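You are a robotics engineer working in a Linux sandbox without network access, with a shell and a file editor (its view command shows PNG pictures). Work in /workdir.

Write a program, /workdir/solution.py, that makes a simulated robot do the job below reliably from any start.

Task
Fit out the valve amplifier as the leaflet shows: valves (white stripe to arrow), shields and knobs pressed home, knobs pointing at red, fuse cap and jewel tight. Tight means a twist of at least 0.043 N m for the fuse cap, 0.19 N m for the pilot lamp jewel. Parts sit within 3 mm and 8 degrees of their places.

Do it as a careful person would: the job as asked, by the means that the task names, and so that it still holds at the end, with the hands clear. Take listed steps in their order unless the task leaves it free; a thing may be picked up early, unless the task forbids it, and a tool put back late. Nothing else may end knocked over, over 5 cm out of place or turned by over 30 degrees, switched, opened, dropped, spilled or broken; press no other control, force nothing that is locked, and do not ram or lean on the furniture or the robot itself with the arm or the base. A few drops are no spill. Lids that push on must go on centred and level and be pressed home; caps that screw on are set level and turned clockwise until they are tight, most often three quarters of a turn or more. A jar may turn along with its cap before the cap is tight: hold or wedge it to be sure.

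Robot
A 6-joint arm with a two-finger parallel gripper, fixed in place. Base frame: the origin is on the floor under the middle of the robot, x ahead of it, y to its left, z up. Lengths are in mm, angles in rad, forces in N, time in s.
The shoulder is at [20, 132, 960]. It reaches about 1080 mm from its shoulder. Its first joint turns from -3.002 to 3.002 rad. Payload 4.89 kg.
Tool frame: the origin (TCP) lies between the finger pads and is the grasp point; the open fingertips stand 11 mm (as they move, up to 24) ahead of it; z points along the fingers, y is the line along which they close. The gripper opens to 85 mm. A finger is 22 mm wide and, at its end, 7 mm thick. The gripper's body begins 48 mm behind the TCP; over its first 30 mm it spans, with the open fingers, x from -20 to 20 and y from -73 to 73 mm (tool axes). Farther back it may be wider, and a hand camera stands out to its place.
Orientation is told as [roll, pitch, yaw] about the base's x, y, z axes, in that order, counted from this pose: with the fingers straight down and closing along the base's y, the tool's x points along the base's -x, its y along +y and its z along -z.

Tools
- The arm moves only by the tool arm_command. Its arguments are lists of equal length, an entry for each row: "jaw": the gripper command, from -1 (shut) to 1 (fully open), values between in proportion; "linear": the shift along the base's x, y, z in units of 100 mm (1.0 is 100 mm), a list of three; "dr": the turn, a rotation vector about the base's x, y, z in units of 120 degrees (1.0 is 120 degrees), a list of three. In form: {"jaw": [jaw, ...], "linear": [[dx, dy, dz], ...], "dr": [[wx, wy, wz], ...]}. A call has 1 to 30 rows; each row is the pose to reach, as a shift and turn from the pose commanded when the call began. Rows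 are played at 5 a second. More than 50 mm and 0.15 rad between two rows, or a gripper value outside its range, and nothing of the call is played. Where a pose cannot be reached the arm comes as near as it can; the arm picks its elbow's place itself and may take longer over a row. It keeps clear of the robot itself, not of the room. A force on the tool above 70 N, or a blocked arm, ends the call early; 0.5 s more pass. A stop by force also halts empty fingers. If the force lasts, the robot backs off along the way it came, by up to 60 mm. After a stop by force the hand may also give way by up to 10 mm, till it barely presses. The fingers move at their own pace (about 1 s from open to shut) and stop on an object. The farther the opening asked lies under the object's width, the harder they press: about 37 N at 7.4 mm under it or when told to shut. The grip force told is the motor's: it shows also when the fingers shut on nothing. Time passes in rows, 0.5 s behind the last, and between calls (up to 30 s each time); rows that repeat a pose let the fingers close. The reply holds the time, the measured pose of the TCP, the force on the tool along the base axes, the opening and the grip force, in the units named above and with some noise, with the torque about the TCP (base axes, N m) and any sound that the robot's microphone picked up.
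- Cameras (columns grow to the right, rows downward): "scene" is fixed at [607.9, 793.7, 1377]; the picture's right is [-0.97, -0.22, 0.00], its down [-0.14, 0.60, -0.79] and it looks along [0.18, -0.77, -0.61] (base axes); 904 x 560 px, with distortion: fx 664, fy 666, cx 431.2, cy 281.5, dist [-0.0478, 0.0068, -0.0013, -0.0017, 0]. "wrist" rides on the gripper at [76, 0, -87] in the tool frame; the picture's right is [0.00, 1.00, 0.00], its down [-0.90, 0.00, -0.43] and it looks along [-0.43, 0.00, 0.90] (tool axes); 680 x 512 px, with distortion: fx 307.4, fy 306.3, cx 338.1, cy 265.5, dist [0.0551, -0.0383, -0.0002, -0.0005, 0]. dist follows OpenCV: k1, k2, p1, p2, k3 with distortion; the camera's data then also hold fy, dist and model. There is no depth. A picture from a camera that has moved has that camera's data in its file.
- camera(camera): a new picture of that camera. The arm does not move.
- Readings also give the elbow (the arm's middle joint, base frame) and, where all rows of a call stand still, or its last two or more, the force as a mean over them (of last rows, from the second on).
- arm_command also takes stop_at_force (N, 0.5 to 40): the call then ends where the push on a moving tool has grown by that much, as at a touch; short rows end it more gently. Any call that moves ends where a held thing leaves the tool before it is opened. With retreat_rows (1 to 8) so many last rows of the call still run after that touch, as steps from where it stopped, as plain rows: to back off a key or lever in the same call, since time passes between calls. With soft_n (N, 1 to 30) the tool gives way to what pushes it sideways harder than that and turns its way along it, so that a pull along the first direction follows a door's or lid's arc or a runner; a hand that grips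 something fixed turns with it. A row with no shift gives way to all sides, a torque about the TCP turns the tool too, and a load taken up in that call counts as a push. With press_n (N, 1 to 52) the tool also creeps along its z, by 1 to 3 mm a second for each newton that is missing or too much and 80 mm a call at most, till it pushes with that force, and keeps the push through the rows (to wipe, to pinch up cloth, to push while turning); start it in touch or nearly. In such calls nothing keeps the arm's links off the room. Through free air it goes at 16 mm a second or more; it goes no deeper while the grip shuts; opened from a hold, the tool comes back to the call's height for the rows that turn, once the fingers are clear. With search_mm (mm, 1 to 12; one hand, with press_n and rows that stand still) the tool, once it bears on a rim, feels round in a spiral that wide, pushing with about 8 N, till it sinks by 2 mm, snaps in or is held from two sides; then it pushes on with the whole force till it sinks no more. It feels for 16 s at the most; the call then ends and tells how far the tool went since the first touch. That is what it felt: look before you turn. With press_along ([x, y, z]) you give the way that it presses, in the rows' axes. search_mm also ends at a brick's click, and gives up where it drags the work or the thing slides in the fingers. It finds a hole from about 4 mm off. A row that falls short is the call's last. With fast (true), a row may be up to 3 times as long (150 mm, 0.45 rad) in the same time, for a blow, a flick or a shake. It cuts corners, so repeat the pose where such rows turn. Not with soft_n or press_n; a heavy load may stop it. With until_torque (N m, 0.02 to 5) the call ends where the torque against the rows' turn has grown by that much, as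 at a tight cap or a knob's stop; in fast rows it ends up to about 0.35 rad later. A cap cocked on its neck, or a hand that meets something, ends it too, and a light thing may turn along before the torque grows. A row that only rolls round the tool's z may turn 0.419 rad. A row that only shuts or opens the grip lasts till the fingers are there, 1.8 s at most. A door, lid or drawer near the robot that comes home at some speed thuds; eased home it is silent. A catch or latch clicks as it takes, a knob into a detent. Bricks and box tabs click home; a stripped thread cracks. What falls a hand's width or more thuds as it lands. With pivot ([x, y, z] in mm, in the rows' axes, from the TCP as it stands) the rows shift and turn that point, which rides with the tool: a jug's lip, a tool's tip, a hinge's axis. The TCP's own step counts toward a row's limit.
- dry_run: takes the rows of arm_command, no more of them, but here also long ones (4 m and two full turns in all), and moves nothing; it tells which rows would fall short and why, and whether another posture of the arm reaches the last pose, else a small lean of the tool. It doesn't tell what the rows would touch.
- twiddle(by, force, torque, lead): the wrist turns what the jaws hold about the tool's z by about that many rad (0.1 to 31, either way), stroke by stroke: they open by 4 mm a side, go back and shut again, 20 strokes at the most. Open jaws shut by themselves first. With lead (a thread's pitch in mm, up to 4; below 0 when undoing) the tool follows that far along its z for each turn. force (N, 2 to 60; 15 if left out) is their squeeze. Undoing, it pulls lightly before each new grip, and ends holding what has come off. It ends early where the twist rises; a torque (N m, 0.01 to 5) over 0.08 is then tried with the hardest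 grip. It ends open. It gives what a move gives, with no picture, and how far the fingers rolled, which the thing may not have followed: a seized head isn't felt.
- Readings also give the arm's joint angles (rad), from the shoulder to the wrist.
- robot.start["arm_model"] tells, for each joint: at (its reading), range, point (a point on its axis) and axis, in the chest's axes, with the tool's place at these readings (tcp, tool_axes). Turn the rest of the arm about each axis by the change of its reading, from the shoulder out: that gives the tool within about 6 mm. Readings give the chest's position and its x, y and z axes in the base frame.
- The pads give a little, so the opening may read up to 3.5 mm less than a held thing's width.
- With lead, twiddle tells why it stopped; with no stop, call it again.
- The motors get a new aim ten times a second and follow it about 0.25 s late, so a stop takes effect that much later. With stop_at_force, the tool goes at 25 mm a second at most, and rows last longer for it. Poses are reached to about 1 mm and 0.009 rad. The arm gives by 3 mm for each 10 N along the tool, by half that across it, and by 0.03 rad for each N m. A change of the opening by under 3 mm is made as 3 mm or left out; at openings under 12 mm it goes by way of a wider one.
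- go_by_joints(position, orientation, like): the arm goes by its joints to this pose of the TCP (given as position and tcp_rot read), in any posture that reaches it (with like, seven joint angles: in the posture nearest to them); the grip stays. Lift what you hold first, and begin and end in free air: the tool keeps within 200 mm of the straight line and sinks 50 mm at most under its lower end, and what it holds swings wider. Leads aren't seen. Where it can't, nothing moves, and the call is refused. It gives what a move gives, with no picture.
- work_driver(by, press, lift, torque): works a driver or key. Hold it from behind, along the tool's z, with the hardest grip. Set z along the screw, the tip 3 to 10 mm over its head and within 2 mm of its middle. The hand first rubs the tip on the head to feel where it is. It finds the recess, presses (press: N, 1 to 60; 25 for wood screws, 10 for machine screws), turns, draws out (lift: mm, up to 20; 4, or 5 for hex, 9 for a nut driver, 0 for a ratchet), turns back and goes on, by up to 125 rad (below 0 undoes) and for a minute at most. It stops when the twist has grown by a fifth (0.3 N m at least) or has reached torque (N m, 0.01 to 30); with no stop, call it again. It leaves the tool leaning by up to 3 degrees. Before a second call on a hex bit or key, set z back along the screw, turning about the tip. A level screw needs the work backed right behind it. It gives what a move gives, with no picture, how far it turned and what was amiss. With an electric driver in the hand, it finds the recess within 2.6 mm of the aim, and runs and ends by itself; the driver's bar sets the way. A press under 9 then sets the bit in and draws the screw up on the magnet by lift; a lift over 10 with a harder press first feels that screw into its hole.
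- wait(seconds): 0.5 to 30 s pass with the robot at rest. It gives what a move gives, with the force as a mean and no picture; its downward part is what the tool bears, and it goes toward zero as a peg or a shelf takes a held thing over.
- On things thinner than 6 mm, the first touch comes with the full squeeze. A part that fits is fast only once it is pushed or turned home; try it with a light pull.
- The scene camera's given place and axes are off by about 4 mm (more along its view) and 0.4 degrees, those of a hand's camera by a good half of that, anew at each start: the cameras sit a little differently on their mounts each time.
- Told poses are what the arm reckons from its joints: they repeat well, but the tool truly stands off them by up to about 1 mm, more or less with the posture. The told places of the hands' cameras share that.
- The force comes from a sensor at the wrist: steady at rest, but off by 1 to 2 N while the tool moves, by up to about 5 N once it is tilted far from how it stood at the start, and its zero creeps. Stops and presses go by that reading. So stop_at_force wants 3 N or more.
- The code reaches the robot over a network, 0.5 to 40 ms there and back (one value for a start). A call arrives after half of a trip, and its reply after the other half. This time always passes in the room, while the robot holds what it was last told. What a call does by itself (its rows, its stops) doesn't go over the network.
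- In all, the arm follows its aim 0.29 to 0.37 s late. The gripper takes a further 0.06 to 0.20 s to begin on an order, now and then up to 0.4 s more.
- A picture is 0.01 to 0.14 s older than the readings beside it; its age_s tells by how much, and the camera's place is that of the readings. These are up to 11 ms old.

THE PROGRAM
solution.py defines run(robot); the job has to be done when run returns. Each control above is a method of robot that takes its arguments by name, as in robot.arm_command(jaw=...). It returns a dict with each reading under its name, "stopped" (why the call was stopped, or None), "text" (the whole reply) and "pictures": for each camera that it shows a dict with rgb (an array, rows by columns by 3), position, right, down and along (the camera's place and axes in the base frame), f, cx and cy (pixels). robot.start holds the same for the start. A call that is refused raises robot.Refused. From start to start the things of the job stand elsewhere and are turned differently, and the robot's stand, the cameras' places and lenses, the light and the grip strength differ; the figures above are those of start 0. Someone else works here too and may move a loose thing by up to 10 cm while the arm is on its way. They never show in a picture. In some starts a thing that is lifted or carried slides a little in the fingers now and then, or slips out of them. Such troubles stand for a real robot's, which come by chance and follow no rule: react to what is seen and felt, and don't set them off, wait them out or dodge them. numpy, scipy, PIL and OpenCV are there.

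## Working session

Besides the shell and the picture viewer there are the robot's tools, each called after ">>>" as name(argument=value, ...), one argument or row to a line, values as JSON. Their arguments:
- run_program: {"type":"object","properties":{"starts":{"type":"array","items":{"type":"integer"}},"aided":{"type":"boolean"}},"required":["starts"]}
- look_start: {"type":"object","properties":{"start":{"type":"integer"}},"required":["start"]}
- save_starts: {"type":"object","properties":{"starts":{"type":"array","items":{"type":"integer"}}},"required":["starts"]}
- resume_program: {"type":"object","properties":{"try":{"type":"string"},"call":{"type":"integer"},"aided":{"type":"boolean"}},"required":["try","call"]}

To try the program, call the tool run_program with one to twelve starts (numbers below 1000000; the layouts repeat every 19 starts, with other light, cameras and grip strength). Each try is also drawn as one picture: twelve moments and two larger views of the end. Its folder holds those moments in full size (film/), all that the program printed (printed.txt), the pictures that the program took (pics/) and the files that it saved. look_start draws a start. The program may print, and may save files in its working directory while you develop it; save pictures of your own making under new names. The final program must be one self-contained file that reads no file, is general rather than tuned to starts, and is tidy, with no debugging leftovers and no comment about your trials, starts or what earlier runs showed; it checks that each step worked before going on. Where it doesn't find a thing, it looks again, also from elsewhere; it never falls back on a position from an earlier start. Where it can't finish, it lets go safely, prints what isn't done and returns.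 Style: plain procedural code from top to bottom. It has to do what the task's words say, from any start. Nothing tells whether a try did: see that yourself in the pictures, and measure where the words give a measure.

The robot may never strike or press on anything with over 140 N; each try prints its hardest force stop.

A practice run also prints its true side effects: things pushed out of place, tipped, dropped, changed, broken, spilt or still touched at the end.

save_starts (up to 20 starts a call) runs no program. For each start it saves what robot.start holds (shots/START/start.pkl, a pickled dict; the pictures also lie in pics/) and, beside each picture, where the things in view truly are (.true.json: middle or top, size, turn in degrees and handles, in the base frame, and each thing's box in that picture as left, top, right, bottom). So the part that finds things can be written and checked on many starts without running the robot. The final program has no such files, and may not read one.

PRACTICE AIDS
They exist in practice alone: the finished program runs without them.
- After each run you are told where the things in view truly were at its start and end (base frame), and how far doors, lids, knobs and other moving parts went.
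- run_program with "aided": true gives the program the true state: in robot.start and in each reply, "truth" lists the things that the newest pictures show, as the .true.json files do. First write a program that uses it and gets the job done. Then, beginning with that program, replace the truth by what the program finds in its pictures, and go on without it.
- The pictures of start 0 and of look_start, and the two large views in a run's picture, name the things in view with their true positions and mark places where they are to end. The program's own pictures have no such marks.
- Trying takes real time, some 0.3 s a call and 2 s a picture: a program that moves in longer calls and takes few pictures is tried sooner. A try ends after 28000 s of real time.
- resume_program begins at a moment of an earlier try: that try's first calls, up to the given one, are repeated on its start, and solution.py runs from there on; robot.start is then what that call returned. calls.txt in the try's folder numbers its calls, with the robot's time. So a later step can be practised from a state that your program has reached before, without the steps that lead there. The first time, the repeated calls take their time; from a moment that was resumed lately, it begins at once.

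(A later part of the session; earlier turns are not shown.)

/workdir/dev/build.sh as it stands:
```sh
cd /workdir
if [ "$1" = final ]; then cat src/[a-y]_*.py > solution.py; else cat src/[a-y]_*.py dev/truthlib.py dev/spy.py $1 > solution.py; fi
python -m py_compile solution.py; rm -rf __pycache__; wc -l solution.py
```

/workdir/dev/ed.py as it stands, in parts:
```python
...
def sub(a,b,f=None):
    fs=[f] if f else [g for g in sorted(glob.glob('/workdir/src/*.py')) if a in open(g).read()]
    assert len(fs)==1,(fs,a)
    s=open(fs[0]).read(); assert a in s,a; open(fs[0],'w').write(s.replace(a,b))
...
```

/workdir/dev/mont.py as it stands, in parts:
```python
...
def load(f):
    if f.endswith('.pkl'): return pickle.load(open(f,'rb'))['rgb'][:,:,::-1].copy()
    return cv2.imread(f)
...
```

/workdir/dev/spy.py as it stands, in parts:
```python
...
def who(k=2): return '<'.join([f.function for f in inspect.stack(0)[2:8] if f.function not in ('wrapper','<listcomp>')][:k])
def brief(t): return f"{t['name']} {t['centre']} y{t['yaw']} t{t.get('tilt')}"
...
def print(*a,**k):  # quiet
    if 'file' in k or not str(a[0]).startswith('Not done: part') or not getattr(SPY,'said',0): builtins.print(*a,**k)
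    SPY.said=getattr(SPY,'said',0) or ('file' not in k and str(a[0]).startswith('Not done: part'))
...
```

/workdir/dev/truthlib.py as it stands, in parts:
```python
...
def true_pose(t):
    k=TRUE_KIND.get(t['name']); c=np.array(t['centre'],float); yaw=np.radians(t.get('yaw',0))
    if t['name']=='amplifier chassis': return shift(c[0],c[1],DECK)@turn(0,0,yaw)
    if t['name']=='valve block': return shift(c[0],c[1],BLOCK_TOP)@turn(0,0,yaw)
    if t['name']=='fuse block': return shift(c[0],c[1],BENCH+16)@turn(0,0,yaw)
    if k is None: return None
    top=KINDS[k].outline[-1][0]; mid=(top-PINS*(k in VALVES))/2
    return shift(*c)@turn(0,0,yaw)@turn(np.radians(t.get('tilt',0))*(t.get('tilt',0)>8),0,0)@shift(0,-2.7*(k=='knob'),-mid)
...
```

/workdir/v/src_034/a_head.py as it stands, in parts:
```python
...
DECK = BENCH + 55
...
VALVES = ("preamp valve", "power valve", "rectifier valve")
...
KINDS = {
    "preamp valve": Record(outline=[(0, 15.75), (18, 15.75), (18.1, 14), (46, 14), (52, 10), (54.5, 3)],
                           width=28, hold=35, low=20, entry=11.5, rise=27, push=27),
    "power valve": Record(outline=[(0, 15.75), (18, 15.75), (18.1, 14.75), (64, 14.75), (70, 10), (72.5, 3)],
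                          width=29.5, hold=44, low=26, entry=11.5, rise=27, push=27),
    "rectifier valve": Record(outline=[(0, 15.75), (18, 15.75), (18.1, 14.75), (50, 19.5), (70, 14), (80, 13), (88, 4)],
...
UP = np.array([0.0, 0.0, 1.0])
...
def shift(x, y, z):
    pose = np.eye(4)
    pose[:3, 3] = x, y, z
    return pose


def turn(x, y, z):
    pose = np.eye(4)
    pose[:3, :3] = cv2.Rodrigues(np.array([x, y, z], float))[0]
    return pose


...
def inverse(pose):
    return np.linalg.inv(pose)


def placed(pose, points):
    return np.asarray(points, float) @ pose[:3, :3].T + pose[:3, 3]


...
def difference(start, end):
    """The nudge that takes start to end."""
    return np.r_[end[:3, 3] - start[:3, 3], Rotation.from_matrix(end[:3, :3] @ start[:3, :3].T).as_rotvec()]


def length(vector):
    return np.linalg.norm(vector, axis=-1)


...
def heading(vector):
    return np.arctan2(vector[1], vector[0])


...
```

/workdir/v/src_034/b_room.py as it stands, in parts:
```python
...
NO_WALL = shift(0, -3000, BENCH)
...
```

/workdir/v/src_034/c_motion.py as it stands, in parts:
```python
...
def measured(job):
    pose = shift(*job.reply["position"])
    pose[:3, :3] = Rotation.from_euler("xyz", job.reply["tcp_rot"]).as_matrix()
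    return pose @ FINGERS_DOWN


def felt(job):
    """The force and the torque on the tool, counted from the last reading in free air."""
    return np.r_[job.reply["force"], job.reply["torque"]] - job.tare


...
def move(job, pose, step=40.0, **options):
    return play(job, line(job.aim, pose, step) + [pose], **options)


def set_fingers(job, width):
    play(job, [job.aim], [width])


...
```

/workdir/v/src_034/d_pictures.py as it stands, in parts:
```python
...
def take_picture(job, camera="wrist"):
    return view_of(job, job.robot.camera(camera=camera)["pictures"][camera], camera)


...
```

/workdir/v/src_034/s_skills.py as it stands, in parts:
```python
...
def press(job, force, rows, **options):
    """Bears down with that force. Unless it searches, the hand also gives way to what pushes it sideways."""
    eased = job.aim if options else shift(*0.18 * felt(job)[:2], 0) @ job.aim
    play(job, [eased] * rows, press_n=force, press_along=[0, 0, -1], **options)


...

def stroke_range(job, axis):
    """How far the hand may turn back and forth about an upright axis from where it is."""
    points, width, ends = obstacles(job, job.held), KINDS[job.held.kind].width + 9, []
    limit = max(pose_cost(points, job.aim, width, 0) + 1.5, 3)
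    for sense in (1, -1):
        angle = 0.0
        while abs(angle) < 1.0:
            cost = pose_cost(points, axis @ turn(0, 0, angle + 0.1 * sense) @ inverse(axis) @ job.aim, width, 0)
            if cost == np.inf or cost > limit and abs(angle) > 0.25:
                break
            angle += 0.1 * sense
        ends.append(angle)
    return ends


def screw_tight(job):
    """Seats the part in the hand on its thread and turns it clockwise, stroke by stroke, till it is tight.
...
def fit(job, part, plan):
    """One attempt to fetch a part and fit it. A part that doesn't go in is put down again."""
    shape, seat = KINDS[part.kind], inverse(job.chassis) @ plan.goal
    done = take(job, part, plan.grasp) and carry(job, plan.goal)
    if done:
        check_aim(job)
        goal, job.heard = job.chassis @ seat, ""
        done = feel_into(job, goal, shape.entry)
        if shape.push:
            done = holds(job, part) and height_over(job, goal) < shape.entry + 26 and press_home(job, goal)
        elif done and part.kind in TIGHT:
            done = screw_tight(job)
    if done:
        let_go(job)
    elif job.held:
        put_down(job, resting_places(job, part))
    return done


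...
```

```bash
cd /workdir && grep -n -E " (586\.[0-9]|587\.[0-9]|590\.[0-9]|599\.[0-9]|601\.[0-9]|604\.[0-9]|606\.[0-9]|607\.[0-9]|609\.[0-9]) s" runs/030_start119/calls.txt
cat > dev/x3.py <<'EOF'

def new_job(robot):
    job = Record(robot=robot, reply=robot.start, width=robot.start['opening'], held=None, heard="", tare=np.zeros(6), mount=np.zeros(6),
                 chassis=shift(2000, 0, DECK), bench=None, blocks=[], loose=[], fitted=[], clutter=np.zeros((0, 3)),
                 wall=NO_WALL, clear_deck=None, dropped=None, upset=set(VALVES), surveys=0, sweeps=0, misses=[],
                 in_doubt=True, pull=0)
    job.aim = measured(job)
    return job
def true(job,tag):
    take_picture(job)
    T={t['name']:t for t in SPY.truth}
    r=T.get('rectifier valve'); c=T.get('amplifier chassis')
    print(tag,r and brief(r),c and placed(true_pose(c),(135,0,4)),job.reply['position'],job.reply['force'])
def run(robot):
    job=new_job(robot); job.width=0
    true(job,'start')
    at=job.aim
    set_fingers(job,47); true(job,'open')
    for d in (2,4,6):
        move(job,at); set_fingers(job,0)
        move(job,shift(-d*.75,d*.65,0)@at,step=1); true(job,f'pushed {d}')
        press(job,27,10); true(job,'pressed'); press(job,1,6)
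        set_fingers(job,47); true(job,'open')
EOF
sh dev/build.sh dev/x3.py
```

```text
263:263 586.4 s arm_command
264:264 586.4 s camera
265:265 587.6 s arm_command
266:266 590.0 s arm_command
269:269 599.8 s arm_command
270:270 601.3 s arm_command
271:271 604.8 s arm_command
272:272 606.6 s arm_command
273:273 607.9 s arm_command
274:274 609.6 s arm_command
1878 solution.py
```

>>> resume_program(
  try="030_start119",
  call=272,
  aided=true,
)

```text
start 119: the program ran to its end; ended at 640 s after 30 calls; force stops 0; side effects: none; picture: runs/035_start119/film.png
truly, at the start (base frame, mm): amplifier chassis middle [843.0, -137.0, 801.0], turned 81.0 degrees; mains fuse middle [600.0, -222.0, 760.0], turned -85.0 degrees; preamp valve middle [662.0, 30.0, 781.0], turned -65.0 degrees; preamp valve middle [662.0, -150.0, 781.0], turned -125.0 degrees; valve shield middle [676.0, -270.0, 773.0], turned -61.0 degrees; valve shield middle [685.0, -379.0, 773.0], turned 81.0 degrees; power valve middle [823.0, 145.0, 755.0], turned -173.0 degrees; power valve middle [662.0, -90.0, 790.0], turned -50.0 degrees; rectifier valve middle [662.0, -30.0, 797.0], turned -115.0 degrees; fuse cap middle [617.0, -288.0, 748.0], turned -70.0 degrees; pilot lamp jewel middle [592.0, -359.0, 748.0], turned 111.0 degrees; pointer knob middle [688.0, 173.0, 748.0], turned -4.0 degrees; pointer knob middle [593.0, 69.0, 748.0], turned 49.0 degrees; pointer knob middle [589.0, -94.0, 748.0], turned 5.0 degrees
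truly, at the end (base frame, mm): amplifier chassis middle [843.0, -137.0, 801.0], turned 81.0 degrees; mains fuse middle [600.0, -222.0, 760.0], turned -85.0 degrees; preamp valve middle [822.0, -281.0, 821.0], turned 81.0 degrees; preamp valve middle [832.0, -211.0, 821.0], turned 82.0 degrees; valve shield middle [832.0, -211.0, 829.0], turned -111.0 degrees; valve shield middle [821.0, -281.0, 829.0], turned 101.0 degrees; power valve middle [853.0, -78.0, 830.0], turned 81.0 degrees; power valve middle [843.0, -142.0, 830.0], turned 82.0 degrees; rectifier valve middle [865.0, -4.0, 838.0], turned 84.0 degrees; fuse cap middle [617.0, -288.0, 748.0], turned -70.0 degrees; pilot lamp jewel middle [592.0, -359.0, 748.0], turned 111.0 degrees; pointer knob middle [688.0, 173.0, 748.0], turned -4.0 degrees; pointer knob middle [593.0, 69.0, 748.0], turned 49.0 degrees; pointer knob middle [589.0, -94.0, 748.0], turned 5.0 degrees; valve block middle [662.0, -30.0, 750.0], turned -90.0 degrees; leaflet middle [1110.0, -119.0, 963.0], turned -92.0 degrees
start rectifier valve [867.0, -5.0, 838.0] y84.0 t5 [864.1  -3.7 799. ] [867.5, -5.4, 854.9] [3.7, 0.8, -1.1]
open rectifier valve [867.0, -5.0, 838.0] y84.0 t5 [864.1  -3.7 799. ] [866.2, -5.5, 853.9] [0.9, 1.2, 0.2]
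pushed 2 rectifier valve [867.0, -5.0, 838.0] y84.0 t5 [864.1  -3.7 799. ] [867.1, -5.3, 855.2] [2.6, -0.5, -0.3]
pressed rectifier valve [867.0, -5.0, 838.0] y84.0 t5 [864.1  -3.7 799. ] [867.2, -4.9, 854.6] [-4.6, 0.3, 26.3]
open rectifier valve [867.0, -4.0, 838.0] y84.0 t4 [864.1  -3.7 799. ] [865.7, -4.4, 853.5] [0.6, 1.0, -0.3]
pushed 4 rectifier valve [867.0, -5.0, 838.0] y84.0 t4 [864.1  -3.7 799. ] [866.5, -4.8, 854.7] [5.8, -3.0, 0.1]
pressed rectifier valve [867.0, -5.0, 838.0] y84.0 t4 [864.1  -3.7 799. ] [866.5, -4.8, 854.4] [-2.1, -1.2, 26.8]
open rectifier valve [866.0, -4.0, 838.0] y84.0 t4 [864.1  -3.7 799. ] [866.3, -4.9, 854.6] [0.8, 1.2, -0.1]
pushed 6 rectifier valve [865.0, -4.0, 838.0] y84.0 t2 [864.1  -3.7 799. ] [864.8, -3.9, 853.7] [5.3, -3.5, -1.5]
pressed rectifier valve [865.0, -4.0, 838.0] y84.0 t2 [864.1  -3.7 799. ] [865.1, -3.8, 853.3] [-3.6, -1.2, 27.7]
open rectifier valve [865.0, -4.0, 838.0] y84.0 t2 [864.1  -3.7 799. ] [865.1, -3.8, 853.4] [0.5, 1.2, -0.1]
```

```bash
cd /workdir && cat src/t_chassis.py; cat > dev/t72.py <<'EOF'
import pickle,glob,cv2,numpy as np
fs=['runs/035_start119/s000wrist.pkl','runs/035_start119/s009wrist.pkl']
for d in sorted(glob.glob('runs/033_*')):
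    for f in sorted(glob.glob(d+'/s*wrist.pkl')):
        p=pickle.load(open(f,'rb'))
        if p['held'] and p['held'][0]=='rectifier valve': fs.append(f); break
ims=[]
for f in fs[:10]:
    p=pickle.load(open(f,'rb')); im=cv2.imdecode(p['rgb'],1)[...,::-1]
    ims.append(cv2.resize(im[190:512,230:450],None,fx=1.4,fy=1.4))
cv2.imwrite('/tmp/m.png',np.vstack([np.hstack(ims[:5]),np.hstack(ims[5:10])]))
EOF
ls runs/035_start119; python3 dev/t72.py
```

```text
# ---------------------------------------------------------------- bringing the chassis within reach

def all_in_reach(chassis, most):
    """Whether, with the chassis at this pose, the hand can get at every place in its turn at no more than this cost."""
    for number, (kind, place) in enumerate(STEPS):
        stage = Record(chassis=chassis, blocks=[], loose=[], fitted=STEPS[:number], clutter=np.zeros((0, 3)), wall=NO_WALL)
        points = obstacles(stage)
        rounds = ([grasp_pose(kind, about, tilt) for about in GRASP_TURNS] for tilt in UPRIGHT_TILTS)
        if not any(arrival_costs(points, kind, chassis @ shift(*place), grasps[9::18] if kind == "knob" else grasps).min() < most
                   for grasps in rounds):
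            return False
    return True


def pull_needed(job):
    """How far the chassis has to come, transformers first, for the arm to reach all its places."""
    if job.chassis[:3, 1] @ outward(job.chassis[:3, 3]) > 0 or all_in_reach(job.chassis, 3.5):
        return 0
    return next((distance for distance in range(5, 140, 5) if all_in_reach(job.chassis @ shift(0, distance, 0), 2.5)), 140) + 2


def in_the_way(job, points, margin):
    """Which points lie within the margin of where the chassis, or a block that it shoves along, has yet to go."""
    lanes = [(-180, 180, 0, 95 + job.pull)]
    for block in job.blocks:
        x, y, _ = placed(inverse(job.chassis) @ block.pose, corners_of(block.kind)).T
        shove = max((front - y.min() for left, right, back, front in lanes
                     if x.max() > left - 10 and x.min() < right + 10 and y.max() > back), default=0)
        if shove > 0:
            lanes.append((x.min(), x.max(), y.mean(), y.max() + shove))
    x, y, _ = placed(inverse(job.chassis), points).T
    return np.any([(x > left - margin) & (x < right + margin) & (y > back) & (y < front + margin)
                   for left, right, back, front in lanes], axis=0)


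def must_go_first(job, part):
    """Whether the pull would run into a part on the mat, or leave no room to take it."""
    corners, after = placed(part.pose, corners_of(part.kind)), Record(**vars(job))
    after.chassis = job.chassis @ shift(0, job.pull + 8, 0)
    if part.floor != BENCH or not in_the_way(job, corners, 60).any():
        return False
    places = resting_places(job, part, not stands(part.pose))
    return in_the_way(job, corners, 15).any() or not plan_grasp(after, part, places, False)


def pull_chassis(job):
    """Takes the chassis by its small transformer and slides it towards the robot."""
    tool = min((job.chassis @ shift(-10, 68, 29) @ turn(0, 0, yaw) @ FINGERS_DOWN for yaw in (0, np.pi)),
               key=lambda pose: abs(arm_posture(pose).roll))
    if travel(job, within_reach(raised(tool, 60)), 70) and move(job, tool, step=10, stop_at_force=8):
        set_fingers(job, 0)
        if abs(job.reply["opening"] - 48) < 6:
            move(job, shift(*job.chassis[:3, 1] * (job.pull + 9)) @ tool, step=3)
            move(job, shift(*difference(job.aim, measured(job))[:3]) @ job.aim, step=3)
            job.chassis = shift(*difference(tool, measured(job))[:2], 0) @ job.chassis
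        set_fingers(job, 70)
    move(job, within_reach(raised(job.aim, 60)), step=20)
    job.in_doubt = True


def bring_within_reach(job):
    """Draws the chassis nearer if the arm can't reach all its places, first clearing its way."""
    job.pull = pull_needed(job)
    job.clear_deck = job.pull and watch_deck(job)
    for _ in range(12):
        if not job.pull:
            break
        blocking = [part for part in job.loose if must_go_first(job, part)]
        tallest = max(blocking, key=lambda part: placed(part.pose, corners_of(part.kind))[:, 2].max(), default=None)
        if tallest is None:
            pull_chassis(job)
        elif look_closely(job, tallest):
            set_aside(job, tallest)
        if job.in_doubt:
            job.pull = pull_needed(job) if take_stock(job) else 0
    job.pull = 0


def push_chassis_back(job, home):
    """Slides the chassis back with both fingertips on its rear wall, if it stands far from where it was."""
    for _ in range(5):
        away = placed(inverse(job.chassis), home[:3, 3])
        if length(away) < 42 or away[1] > -20:
            break
        wall = job.chassis @ shift(-10, 95, -14) @ turn(0, 0, -np.pi / 2)
        before, touching, after = (wall @ shift(x - 14, 0, 0) @ turn(0, -0.35, 0) @ FINGERS_DOWN for x in (-10, 0, -away[1] - 5))
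        if travel(job, raised(before, 40), 85) and move(job, before, step=10, stop_at_force=8):
            move(job, after, step=1)
            job.chassis = job.chassis @ shift(0, difference(touching, measured(job))[:3] @ job.chassis[:3, 1], 0)
            move(job, shift(*job.chassis[:3, 1] * 30) @ job.aim, step=6)
    return length(job.chassis[:3, 3] - home[:3, 3]) < 50


calls.txt
film
film.png
log.txt
pics
printed.txt
s000wrist.pkl
s001wrist.pkl
s002wrist.pkl
s003wrist.pkl
s004wrist.pkl
s005wrist.pkl
s006wrist.pkl
s007wrist.pkl
s008wrist.pkl
s009wrist.pkl
s010wrist.pkl
solution.py
```

View /tmp/m.png

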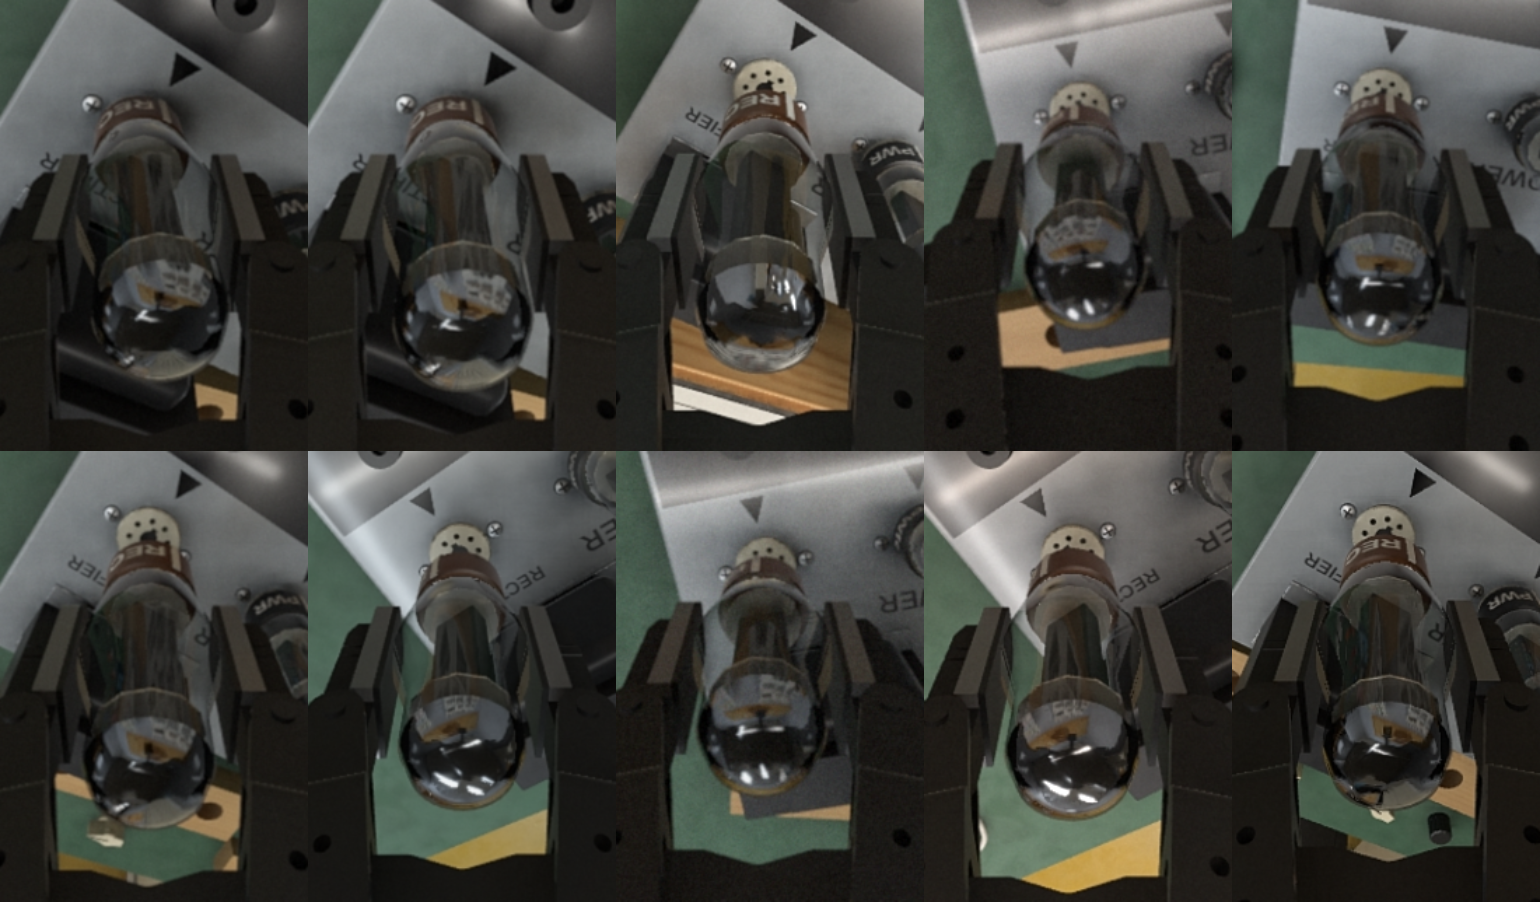

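```bash
cd /workdir && cat dev/ed.py; cat > dev/e23.py <<'EOF'
from ed import *
sub('''def stroke_range(job, axis):''','''def stand_upright(job, goal):
    """Draws a seated valve that has swung in the fingers back over its socket, and presses it home once more."""
    upright, start = goal @ job.held.grasp, job.aim
    for _ in range(4):
        lean = difference(upright, measured(job))[:2]
        if length(lean) > 1.2 and length(felt(job)[:2]) < 9:
            move(job, shift(*-lean, 0) @ job.aim, step=1)
    if job.aim is not start:
        press(job, KINDS[job.held.kind].push, 14)
        press(job, 1, 6)


def stroke_range(job, axis):''')
sub('''            done = screw_tight(job)
    if done:
''','''            done = screw_tight(job)
        if done and part.kind in VALVES:
            stand_upright(job, goal)
    if done:
''')
EOF
cd dev && python3 e23.py && cd .. && cat > dev/lean.py <<'EOF'

_take, _carry_out, _stand_upright = take, carry_out, stand_upright
LEAN=Record(rng=None,goal=None)
def take(job, part, grasp):
    if LEAN.rng is None: LEAN.rng=np.random.default_rng(int(abs(job.robot.start['pictures']['scene']['f'])*100))
    if who(1)!='fit' or getattr(LEAN,part.kind[:4],0): return _take(job,part,grasp)
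    setattr(LEAN,part.kind[:4],1)
    k=LEAN.rng.integers(4); s=LEAN.rng.choice([-1,1]); hold=shift(0,0,KINDS[part.kind].hold)
    off=hold@turn(*grasp[:3,1]*s*np.radians(4.5))@inverse(hold) if k else shift(*np.cross(grasp[:3,1],UP)*3*s)
    print(part.kind[:4],'tilt' if k else 'slide',s,end=' ')
    r=_take(job,part,off@grasp); part.grasp=grasp
    return r
def state(job,kind,goal):
    take_picture(job)
    T=[t for t in SPY.truth if t['name']==kind]; c=[t for t in SPY.truth if t['name']=='amplifier chassis']
    if not T: return None
    t=min(T,key=lambda t:length(goal[:3,3]-t['centre']))
    return f"t{t.get('tilt',0)} y{t['yaw']-np.degrees(heading(job.chassis[:,0])):.0f} z{t['centre'][2]:.0f} h{length(difference(goal@job.held.grasp,measured(job))[:2]) if job.held else 0:.1f}"
def stand_upright(job,goal):
    a=state(job,job.held.kind,goal); _stand_upright(job,goal); LEAN.goal=goal
    print(a,'->',state(job,job.held.kind,goal),end=' ')
def carry_out(job, kind, place):
    if place not in ((135,0,4),(60,0,4)): return True
    r=_carry_out(job, kind, place)
    if r: print('free',state(job,kind,LEAN.goal))
    return r
def push_chassis_back(job, home): return True
SPY.said=1
EOF
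sh dev/build.sh dev/lean.py; diff -r src v/src_034
```

```text
import glob
def sub(a,b,f=None):
    fs=[f] if f else [g for g in sorted(glob.glob('/workdir/src/*.py')) if a in open(g).read()]
    assert len(fs)==1,(fs,a)
    s=open(fs[0]).read(); assert a in s,a; open(fs[0],'w').write(s.replace(a,b))
def fn(name,new):
    """replace a whole top-level function"""
    import re
    for g in sorted(glob.glob('/workdir/src/*.py')):
        s=open(g).read(); m=re.search(r'^def %s\(.*?(?=^\S|\Z)'%name,s,re.S|re.M)
        if m: open(g,'w').write(s[:m.start()]+(new.strip('\n')+'\n\n\n' if new else '')+s[m.end():]); return
    raise KeyError(name)
1897 solution.py
diff -r src/s_skills.py v/src_034/s_skills.py
236,247d235
< def stand_upright(job, goal):
<     """Draws a seated valve that has swung in the fingers back over its socket, and presses it home once more."""
<     upright, start = goal @ job.held.grasp, job.aim
<     for _ in range(4):
<         lean = difference(upright, measured(job))[:2]
<         if length(lean) > 1.2 and length(felt(job)[:2]) < 9:
<             move(job, shift(*-lean, 0) @ job.aim, step=1)
<     if job.aim is not start:
<         press(job, KINDS[job.held.kind].push, 14)
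<         press(job, 1, 6)
< 
< 
327,328d314
<         if done and part.kind in VALVES:
<             stand_upright(job, goal)
```

>>> run_program(
  starts=[119,121,33,45,76,103,105,138],
  aided=true,
)

```text
start 119: the program ran to its end; ended at 307 s after 139 calls; force stops 0; side effects: none; picture: runs/036_start119/film.png
truly, at the start (base frame, mm): amplifier chassis middle [843.0, -137.0, 801.0], turned 81.0 degrees; mains fuse middle [600.0, -222.0, 760.0], turned -85.0 degrees; preamp valve middle [662.0, 30.0, 781.0], turned -65.0 degrees; preamp valve middle [662.0, -150.0, 781.0], turned -125.0 degrees; valve shield middle [676.0, -270.0, 773.0], turned -61.0 degrees; valve shield middle [685.0, -379.0, 773.0], turned 81.0 degrees; power valve middle [823.0, 145.0, 755.0], turned -173.0 degrees; power valve middle [662.0, -90.0, 790.0], turned -50.0 degrees; rectifier valve middle [662.0, -30.0, 797.0], turned -115.0 degrees; fuse cap middle [617.0, -288.0, 748.0], turned -70.0 degrees; pilot lamp jewel middle [592.0, -359.0, 748.0], turned 111.0 degrees; pointer knob middle [688.0, 173.0, 748.0], turned -4.0 degrees; pointer knob middle [593.0, 69.0, 748.0], turned 49.0 degrees; pointer knob middle [589.0, -94.0, 748.0], turned 5.0 degrees
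truly, at the end (base frame, mm): amplifier chassis middle [843.0, -137.0, 801.0], turned 81.0 degrees; mains fuse middle [600.0, -222.0, 760.0], turned -85.0 degrees; preamp valve middle [662.0, 29.0, 781.0], turned -65.0 degrees; preamp valve middle [662.0, -151.0, 781.0], turned -125.0 degrees; valve shield middle [676.0, -270.0, 773.0], turned -61.0 degrees; valve shield middle [685.0, -379.0, 773.0], turned 81.0 degrees; power valve middle [823.0, 145.0, 755.0], turned -173.0 degrees; power valve middle [853.0, -78.0, 830.0], turned 82.0 degrees; rectifier valve middle [864.0, -4.0, 837.0], turned 82.0 degrees; fuse cap middle [617.0, -288.0, 748.0], turned -70.0 degrees; pilot lamp jewel middle [592.0, -359.0, 748.0], turned 111.0 degrees; pointer knob middle [688.0, 173.0, 748.0], turned -4.0 degrees; pointer knob middle [593.0, 69.0, 748.0], turned 49.0 degrees; pointer knob middle [589.0, -94.0, 748.0], turned 5.0 degrees; valve block middle [662.0, -31.0, 750.0], turned -90.0 degrees; fuse block middle [600.0, -222.0, 748.0], turned -85.0 degrees
powe slide 1 t0 y1 z830 h3.2 -> t1 y1 z830 h3.0 free t0 y1 z830 h0.0
rect tilt 1 t1 y-0 z837 h0.9 -> t1 y-0 z837 h0.9 free t1 y1 z837 h0.0
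inhand power valve [ 3.8 -0.1 -1.9 -0.6 -0.3] 115.8; inhand power valve [ 3.8 -0.4 -1.5  0.6 -0.9] 136.3; inhand power valve [ 3.6 -0.3 -1.2  0.5  0.3] 144.9; inhand rectifier valve [ 0.8 -0.5 -1.   0.   3.7] 197.2; FAIL rectif 250 | cpu 27

start 121: the program ran to its end; ended at 523 s after 230 calls; force stops 0; side effects: none; picture: runs/036_start121/film.png
truly, at the start (base frame, mm): amplifier chassis middle [918.0, 264.0, 801.0], turned 95.0 degrees; mains fuse middle [696.0, 181.0, 760.0], turned -83.0 degrees; preamp valve middle [762.0, 330.0, 781.0], turned -65.0 degrees; preamp valve middle [762.0, 150.0, 781.0], turned -125.0 degrees; valve shield middle [759.0, 50.0, 773.0], turned 117.0 degrees; valve shield middle [915.0, -33.0, 773.0], turned 89.0 degrees; power valve middle [669.0, 475.0, 755.0], turned 5.0 degrees; power valve middle [762.0, 210.0, 790.0], turned -50.0 degrees; rectifier valve middle [762.0, 270.0, 797.0], turned -115.0 degrees; fuse cap middle [710.0, 119.0, 748.0], turned -86.0 degrees; pilot lamp jewel middle [706.0, -37.0, 748.0], turned 55.0 degrees; pointer knob middle [767.0, 465.0, 748.0], turned 132.0 degrees; pointer knob middle [674.0, 376.0, 748.0], turned -147.0 degrees; pointer knob middle [678.0, 323.0, 748.0], turned -2.0 degrees
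truly, at the end (base frame, mm): amplifier chassis middle [880.0, 258.0, 801.0], turned 93.0 degrees; mains fuse middle [696.0, 181.0, 760.0], turned -83.0 degrees; preamp valve middle [754.0, 329.0, 781.0], turned -63.0 degrees; preamp valve middle [761.0, 149.0, 781.0], turned -122.0 degrees; valve shield middle [759.0, 50.0, 773.0], turned 117.0 degrees; valve shield middle [915.0, -33.0, 773.0], turned 89.0 degrees; power valve middle [877.0, 318.0, 830.0], turned 93.0 degrees; power valve middle [758.0, 209.0, 790.0], turned -47.0 degrees; rectifier valve middle [874.0, 394.0, 838.0], turned 93.0 degrees; fuse cap middle [801.0, -42.0, 748.0], turned -104.0 degrees; pilot lamp jewel middle [706.0, -37.0, 748.0], turned 55.0 degrees; pointer knob middle [767.0, 465.0, 748.0], turned 132.0 degrees; pointer knob middle [668.0, -229.0, 748.0], turned 95.0 degrees; pointer knob middle [724.0, -147.0, 748.0], turned 96.0 degrees; fuse block middle [696.0, 181.0, 748.0], turned -83.0 degrees; valve block middle [756.0, 269.0, 750.0], turned -88.0 degrees
powe tilt -1 t2 y-1 z830 h2.5 -> t0 y-1 z830 h0.8 free t0 y-1 z830 h0.0
rect tilt -1 t3 y-2 z838 h3.6 -> t2 y-1 z838 h0.7 free t2 y-1 z838 h0.0
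pull 37; aside; aside; aside; survey; aside; inhand power valve [ 2.7 -0.1  0.7  0.5  4.8] 355.1; inhand power valve [ 3.   0.8  1.  -0.3 -0.7] 385.2; aside; inhand rectifier valve [ 2.7  0.1 -1.7 -0.5  5.9] 477.3 | cpu 63

start 33: the program ran to its end; ended at 325 s after 147 calls; force stops 0; side effects: none; picture: runs/036_start33/film.png
truly, at the start (base frame, mm): amplifier chassis middle [878.0, 291.0, 801.0], turned 94.0 degrees; mains fuse middle [570.0, 263.0, 760.0], turned -92.0 degrees; preamp valve middle [688.0, 379.0, 781.0], turned -76.0 degrees; preamp valve middle [654.0, 202.0, 781.0], turned -136.0 degrees; valve shield middle [738.0, 46.0, 773.0], turned -54.0 degrees; valve shield middle [658.0, 12.0, 773.0], turned -84.0 degrees; power valve middle [764.0, 546.0, 755.0], turned -127.0 degrees; power valve middle [665.0, 261.0, 790.0], turned -61.0 degrees; rectifier valve middle [677.0, 320.0, 797.0], turned -126.0 degrees; fuse cap middle [575.0, 179.0, 748.0], turned -68.0 degrees; pilot lamp jewel middle [572.0, 105.0, 748.0], turned -68.0 degrees; pointer knob middle [650.0, 553.0, 748.0], turned -109.0 degrees; pointer knob middle [574.0, 464.0, 748.0], turned 151.0 degrees; pointer knob middle [582.0, 359.0, 748.0], turned 141.0 degrees; fuse block middle [570.0, 263.0, 748.0], turned -92.0 degrees
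truly, at the end (base frame, mm): amplifier chassis middle [865.0, 288.0, 801.0], turned 93.0 degrees; mains fuse middle [570.0, 263.0, 760.0], turned -92.0 degrees; preamp valve middle [688.0, 379.0, 781.0], turned -76.0 degrees; preamp valve middle [654.0, 202.0, 781.0], turned -136.0 degrees; valve shield middle [738.0, 46.0, 773.0], turned -54.0 degrees; valve shield middle [658.0, 12.0, 773.0], turned -84.0 degrees; power valve middle [764.0, 546.0, 755.0], turned -127.0 degrees; power valve middle [862.0, 348.0, 830.0], turned 93.0 degrees; rectifier valve middle [859.0, 423.0, 838.0], turned 93.0 degrees; fuse cap middle [575.0, 179.0, 748.0], turned -68.0 degrees; pilot lamp jewel middle [572.0, 105.0, 748.0], turned -68.0 degrees; pointer knob middle [650.0, 553.0, 748.0], turned -109.0 degrees; pointer knob middle [574.0, 464.0, 748.0], turned 151.0 degrees; pointer knob middle [582.0, 359.0, 748.0], turned 141.0 degrees; fuse block middle [570.0, 263.0, 748.0], turned -92.0 degrees; valve block middle [677.0, 320.0, 750.0], turned -101.0 degrees
powe tilt -1 t2 y-0 z830 h2.5 -> t0 y-0 z830 h1.0 free t0 y-0 z830 h0.0
rect tilt 1 t5 y-0 z838 h2.2 -> t3 y-0 z838 h0.6 free t3 y-0 z838 h0.0
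pull 12; survey; inhand power valve [ 1.7  1.3 -0.  -0.5  3.7] 206.2; inhand rectifier valve [ 1.1 -0.1 -0.9 -0.4  4.7] 288.9 | cpu 43

start 45: the program ran to its end; ended at 1663 s after 687 calls; force stops 0; side effects: none; picture: runs/036_start45/film.png
truly, at the start (base frame, mm): amplifier chassis middle [918.0, 264.0, 801.0], turned 95.0 degrees; mains fuse middle [696.0, 181.0, 760.0], turned -83.0 degrees; preamp valve middle [762.0, 330.0, 781.0], turned -65.0 degrees; preamp valve middle [762.0, 150.0, 781.0], turned -125.0 degrees; valve shield middle [759.0, 50.0, 773.0], turned 117.0 degrees; valve shield middle [915.0, -33.0, 773.0], turned 89.0 degrees; power valve middle [669.0, 475.0, 755.0], turned 5.0 degrees; power valve middle [762.0, 210.0, 790.0], turned -50.0 degrees; rectifier valve middle [762.0, 270.0, 797.0], turned -115.0 degrees; fuse cap middle [710.0, 119.0, 748.0], turned -86.0 degrees; pilot lamp jewel middle [706.0, -37.0, 748.0], turned 55.0 degrees; pointer knob middle [767.0, 465.0, 748.0], turned 132.0 degrees; pointer knob middle [674.0, 376.0, 748.0], turned -147.0 degrees; pointer knob middle [678.0, 323.0, 748.0], turned -2.0 degrees; fuse block middle [696.0, 181.0, 748.0], turned -83.0 degrees; valve block middle [762.0, 270.0, 750.0], turned -90.0 degrees
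truly, at the end (base frame, mm): amplifier chassis middle [881.0, 258.0, 801.0], turned 94.0 degrees; mains fuse middle [696.0, 181.0, 760.0], turned -83.0 degrees; preamp valve middle [754.0, 329.0, 781.0], turned -63.0 degrees; preamp valve middle [761.0, 150.0, 781.0], turned -122.0 degrees; valve shield middle [759.0, 50.0, 773.0], turned 117.0 degrees; power valve middle [876.0, 318.0, 830.0], turned 94.0 degrees; power valve middle [758.0, 209.0, 790.0], turned -47.0 degrees; rectifier valve middle [749.0, 389.0, 797.0], turned 73.0 degrees; fuse cap middle [782.0, -60.0, 748.0], turned -102.0 degrees; pilot lamp jewel middle [706.0, -37.0, 748.0], turned 55.0 degrees; pointer knob middle [767.0, 465.0, 748.0], turned 132.0 degrees; pointer knob middle [674.0, 376.0, 748.0], turned -147.0 degrees; pointer knob middle [709.0, -148.0, 748.0], turned 96.0 degrees; valve block middle [756.0, 269.0, 750.0], turned -87.0 degrees; white patch lead middle [755.0, 600.0, 743.0]; white patch plug middle [874.0, 576.0, 747.0], turned -90.0 degrees
powe slide -1 t0 y0 z830 h1.8 -> t1 y0 z830 h0.9 free t0 y0 z830 h0.0
rect tilt -1 py", line 1826, in play
    if r['t']-SPY.since>1300: raise RuntimeError('stuck')
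                              ^^^^^^^^^^^^^^^^^^^^^^^^^^^
RuntimeError: stuck

pull 37; aside; aside; survey; aside; aside; inhand rectifier valve [ 1.3 -0.4 -0.1 -0.3  3.8] 435.4; FAIL rectif 534; survey; misplaced rectifier valve [723.4 211.4 755.7] t86 err [ 0.   0.9  1.7  0.  13.1]; aside; nostripe 724.9; aside; nostripe 815.6; aside; nostripe 908.2; aside; nostripe 993.5; aside; nostripe 1085.5; aside; nostripe 1176.0; aside; nostripe 1269.3; aside; nostripe 1356.3; aside; nostripe 1446.9; aside; nostripe 1530.8; aside | cpu 137

start 76: the program ran to its end; ended at 239 s after 110 calls; force stops 0; side effects: none; picture: runs/036_start76/film.png
truly, at the start (base frame, mm): amplifier chassis middle [856.0, 202.0, 801.0], turned 87.0 degrees; mains fuse middle [686.0, 50.0, 760.0], turned -84.0 degrees; preamp valve middle [706.0, 303.0, 781.0], turned -66.0 degrees; preamp valve middle [705.0, 123.0, 781.0], turned -126.0 degrees; valve shield middle [794.0, -62.0, 773.0], turned -118.0 degrees; valve shield middle [680.0, -184.0, 773.0], turned -76.0 degrees; power valve middle [707.0, 363.0, 790.0], turned -106.0 degrees; power valve middle [705.0, 183.0, 790.0], turned -51.0 degrees; rectifier valve middle [706.0, 243.0, 797.0], turned -116.0 degrees; fuse cap middle [639.0, 144.0, 748.0], turned -155.0 degrees; pilot lamp jewel middle [618.0, -61.0, 748.0], turned -74.0 degrees; pointer knob middle [640.0, 361.0, 748.0], turned -46.0 degrees; pointer knob middle [634.0, 288.0, 748.0], turned -139.0 degrees; pointer knob middle [641.0, 206.0, 748.0], turned -16.0 degrees; valve block middle [706.0, 243.0, 750.0], turned -91.0 degrees
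truly, at the end (base frame, mm): amplifier chassis middle [856.0, 202.0, 801.0], turned 87.0 degrees; mains fuse middle [686.0, 50.0, 760.0], turned -84.0 degrees; preamp valve middle [706.0, 303.0, 781.0], turned -66.0 degrees; preamp valve middle [705.0, 123.0, 781.0], turned -126.0 degrees; valve shield middle [794.0, -62.0, 773.0], turned -118.0 degrees; valve shield middle [680.0, -184.0, 773.0], turned -76.0 degrees; power valve middle [860.0, 262.0, 830.0], turned 87.0 degrees; power valve middle [705.0, 183.0, 790.0], turned -51.0 degrees; rectifier valve middle [862.0, 337.0, 837.0], turned 87.0 degrees; fuse cap middle [639.0, 144.0, 748.0], turned -155.0 degrees; pilot lamp jewel middle [618.0, -61.0, 748.0], turned -74.0 degrees; pointer knob middle [640.0, 361.0, 748.0], turned -46.0 degrees; pointer knob middle [634.0, 288.0, 748.0], turned -139.0 degrees; pointer knob middle [641.0, 206.0, 748.0], turned -16.0 degrees; valve block middle [706.0, 243.0, 750.0], turned -91.0 degrees; fuse block middle [686.0, 50.0, 748.0], turned -84.0 degrees
powe tilt -1 t2 y-0 z830 h3.2 -> t1 y-0 z830 h0.7 free t1 y-0 z830 h0.0
rect tilt 1 t3 y-0 z838 h2.9 -> t1 y-0 z837 h0.8 free t0 y-0 z837 h0.0
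inhand power valve [ 2.7 -0.5 -3.6  0.9  3.8] 111.7; inhand power valve [ 2.3 -0.3 -3.8 -0.2  1.5] 132.3; inhand power valve [ 1.8  0.2 -3.5 -0.2  0.5] 141.9; inhand rectifier valve [ 0.4  1.1 -0.1 -0.   3.7] 200.9 | cpu 26

start 103: the program ran to its end; ended at 207 s after 101 calls; force stops 0; side effects: none; picture: runs/036_start103/film.png
truly, at the start (base frame, mm): amplifier chassis middle [692.0, -544.0, 801.0], turned -144.0 degrees; mains fuse middle [491.0, -353.0, 760.0], turned -139.0 degrees; preamp valve middle [631.0, -305.0, 781.0], turned -110.0 degrees; preamp valve middle [441.0, -536.0, 774.0], turned -8.0 degrees; valve shield middle [397.0, -465.0, 773.0], turned -129.0 degrees; valve shield middle [334.0, -582.0, 773.0], turned 68.0 degrees; power valve middle [716.0, -174.0, 755.0], turned 60.0 degrees; power valve middle [546.0, -390.0, 790.0], turned -95.0 degrees; rectifier valve middle [588.0, -348.0, 797.0], turned -160.0 degrees; fuse cap middle [435.0, -386.0, 748.0], turned 72.0 degrees; pilot lamp jewel middle [365.0, -427.0, 748.0], turned 134.0 degrees; pointer knob middle [637.0, -205.0, 748.0], turned -121.0 degrees; pointer knob middle [567.0, -233.0, 748.0], turned 66.0 degrees; pointer knob middle [518.0, -278.0, 748.0], turned -67.0 degrees; fuse block middle [491.0, -353.0, 748.0], turned -139.0 degrees; valve block middle [588.0, -348.0, 750.0], turned -135.0 degrees
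truly, at the end (base frame, mm): amplifier chassis middle [692.0, -544.0, 801.0], turned -144.0 degrees; mains fuse middle [491.0, -353.0, 760.0], turned -139.0 degrees; preamp valve middle [631.0, -305.0, 781.0], turned -110.0 degrees; preamp valve middle [441.0, -536.0, 774.0], turned -8.0 degrees; valve shield middle [397.0, -465.0, 773.0], turned -129.0 degrees; valve shield middle [334.0, -582.0, 773.0], turned 68.0 degrees; power valve middle [716.0, -174.0, 755.0], turned 60.0 degrees; power valve middle [643.0, -579.0, 830.0], turned -144.0 degrees; rectifier valve middle [583.0, -625.0, 838.0], turned -142.0 degrees; fuse cap middle [435.0, -386.0, 748.0], turned 72.0 degrees; pilot lamp jewel middle [365.0, -427.0, 748.0], turned 134.0 degrees; pointer knob middle [637.0, -205.0, 748.0], turned -121.0 degrees; pointer knob middle [567.0, -233.0, 748.0], turned 66.0 degrees; pointer knob middle [518.0, -278.0, 748.0], turned -67.0 degrees; valve block middle [588.0, -348.0, 750.0], turned -135.0 degrees; fuse block middle [491.0, -353.0, 748.0], turned -139.0 degrees
powe tilt -1 t3 y-0 z830 h3.0 -> t1 y-0 z830 h0.5 free t1 y-0 z830 h0.0
rect slide -1 t3 y2 z838 h0.7 -> t3 y2 z838 h0.7 free t2 y2 z838 h0.0
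inhand power valve [-1.4  1.4 -0.1 -0.1  3.7] 107.7 | cpu 24

start 105: the program ran to its end; ended at 434 s after 192 calls; force stops 0; side effects: none; picture: runs/036_start105/film.png
truly, at the start (base frame, mm): amplifier chassis middle [985.0, 148.0, 801.0], turned 90.0 degrees; mains fuse middle [697.0, 188.0, 760.0], turned -97.0 degrees; preamp valve middle [889.0, 373.0, 774.0], turned -157.0 degrees; preamp valve middle [762.0, 150.0, 781.0], turned -125.0 degrees; valve shield middle [766.0, 70.0, 773.0], turned -96.0 degrees; valve shield middle [832.0, -32.0, 773.0], turned -128.0 degrees; power valve middle [752.0, 459.0, 755.0], turned 54.0 degrees; power valve middle [762.0, 210.0, 790.0], turned -50.0 degrees; rectifier valve middle [847.0, 269.0, 758.0], turned 59.0 degrees; fuse cap middle [834.0, 29.0, 748.0], turned -52.0 degrees; pilot lamp jewel middle [754.0, 12.0, 748.0], turned -108.0 degrees; pointer knob middle [784.0, 534.0, 748.0], turned -170.0 degrees; pointer knob middle [689.0, 330.0, 748.0], turned -158.0 degrees; pointer knob middle [688.0, 266.0, 748.0], turned -32.0 degrees
truly, at the end (base frame, mm): amplifier chassis middle [919.0, 145.0, 801.0], turned 88.0 degrees; mains fuse middle [697.0, 188.0, 760.0], turned -97.0 degrees; preamp valve middle [889.0, 373.0, 774.0], turned -157.0 degrees; preamp valve middle [762.0, 150.0, 781.0], turned -125.0 degrees; valve shield middle [766.0, 70.0, 773.0], turned -96.0 degrees; valve shield middle [695.0, -95.0, 773.0], turned -139.0 degrees; power valve middle [752.0, 459.0, 755.0], turned 54.0 degrees; power valve middle [922.0, 205.0, 830.0], turned 88.0 degrees; rectifier valve middle [922.0, 280.0, 837.0], turned 88.0 degrees; fuse cap middle [695.0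, -195.0, 748.0], turned -52.0 degrees; pilot lamp jewel middle [754.0, 12.0, 748.0], turned -108.0 degrees; pointer knob middle [784.0, 534.0, 748.0], turned -170.0 degrees; pointer knob middle [689.0, 330.0, 748.0], turned -158.0 degrees; pointer knob middle [688.0, 266.0, 748.0], turned -32.0 degrees; fuse block middle [697.0, 188.0, 748.0], turned -97.0 degrees; valve block middle [762.0, 270.0, 750.0], turned -90.0 degrees
powe slide 1 t1 y-0 z830 h2.5 -> t2 y-0 z830 h1.9 free t1 y-0 z830 h0.0
rect slide -1 t1 y-0 z837 h2.6 -> t1 y-0 z837 h2.1 free t1 y-0 z837 h0.0
pull 67; aside; aside; aside; survey; inhand power valve [ 2.7 -1.4  0.1 -0.5  0. ] 320.2; inhand power valve [ 3.2 -1.7 -0.1 -0.5  1.4] 329.6; inhand rectifier valve [-3.8  1.  -0.5 -0.4 -1.2] 415.4; inhand rectifier valve [-3.4 -0.  -0.6 -0.5 -1.4] 422.2 | cpu 51

start 138: the program ran to its end; ended at 229 s after 107 calls; force stops 0; side effects: none; picture: runs/036_start138/film.png
truly, at the start (base frame, mm): amplifier chassis middle [843.0, -137.0, 801.0], turned 81.0 degrees; mains fuse middle [600.0, -222.0, 760.0], turned -85.0 degrees; preamp valve middle [662.0, 30.0, 781.0], turned -65.0 degrees; preamp valve middle [662.0, -150.0, 781.0], turned -125.0 degrees; valve shield middle [676.0, -270.0, 773.0], turned -61.0 degrees; valve shield middle [685.0, -379.0, 773.0], turned 81.0 degrees; power valve middle [823.0, 145.0, 755.0], turned -173.0 degrees; power valve middle [662.0, -90.0, 790.0], turned -50.0 degrees; rectifier valve middle [662.0, -30.0, 797.0], turned -115.0 degrees; fuse cap middle [617.0, -288.0, 748.0], turned -70.0 degrees; pilot lamp jewel middle [592.0, -359.0, 748.0], turned 111.0 degrees; pointer knob middle [688.0, 173.0, 748.0], turned -4.0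 degrees; pointer knob middle [593.0, 69.0, 748.0], turned 49.0 degrees; pointer knob middle [589.0, -94.0, 748.0], turned 5.0 degrees; fuse block middle [600.0, -222.0, 748.0], turned -85.0 degrees; valve block middle [662.0, -30.0, 750.0], turned -90.0 degrees
truly, at the end (base frame, mm): amplifier chassis middle [843.0, -137.0, 801.0], turned 81.0 degrees; mains fuse middle [600.0, -222.0, 760.0], turned -85.0 degrees; preamp valve middle [662.0, 30.0, 781.0], turned -65.0 degrees; preamp valve middle [662.0, -150.0, 781.0], turned -125.0 degrees; valve shield middle [676.0, -270.0, 773.0], turned -61.0 degrees; valve shield middle [685.0, -379.0, 773.0], turned 81.0 degrees; power valve middle [823.0, 145.0, 755.0], turned -173.0 degrees; power valve middle [853.0, -78.0, 830.0], turned 81.0 degrees; rectifier valve middle [863.0, -4.0, 837.0], turned 82.0 degrees; fuse cap middle [617.0, -288.0, 748.0], turned -70.0 degrees; pilot lamp jewel middle [592.0, -359.0, 748.0], turned 111.0 degrees; pointer knob middle [688.0, 173.0, 748.0], turned -4.0 degrees; pointer knob middle [593.0, 69.0, 748.0], turned 49.0 degrees; pointer knob middle [589.0, -94.0, 748.0], turned 5.0 degrees; valve block middle [662.0, -30.0, 750.0], turned -90.0 degrees; fuse block middle [600.0, -222.0, 748.0], turned -85.0 degrees
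powe tilt -1 t2 y-0 z830 h2.5 -> t0 y-0 z830 h1.0 free t0 y-0 z830 h0.0
rect tilt -1 t1 y1 z837 h1.1 -> t1 y1 z837 h1.1 free t1 y1 z837 h0.0
inhand power valve [ 2.1  0.3 -0.6 -0.5  4.9] 115.2; inhand rectifier valve [ 1.2 -1.   0.4  0.9  4.7] 196.7 | cpu 25
```

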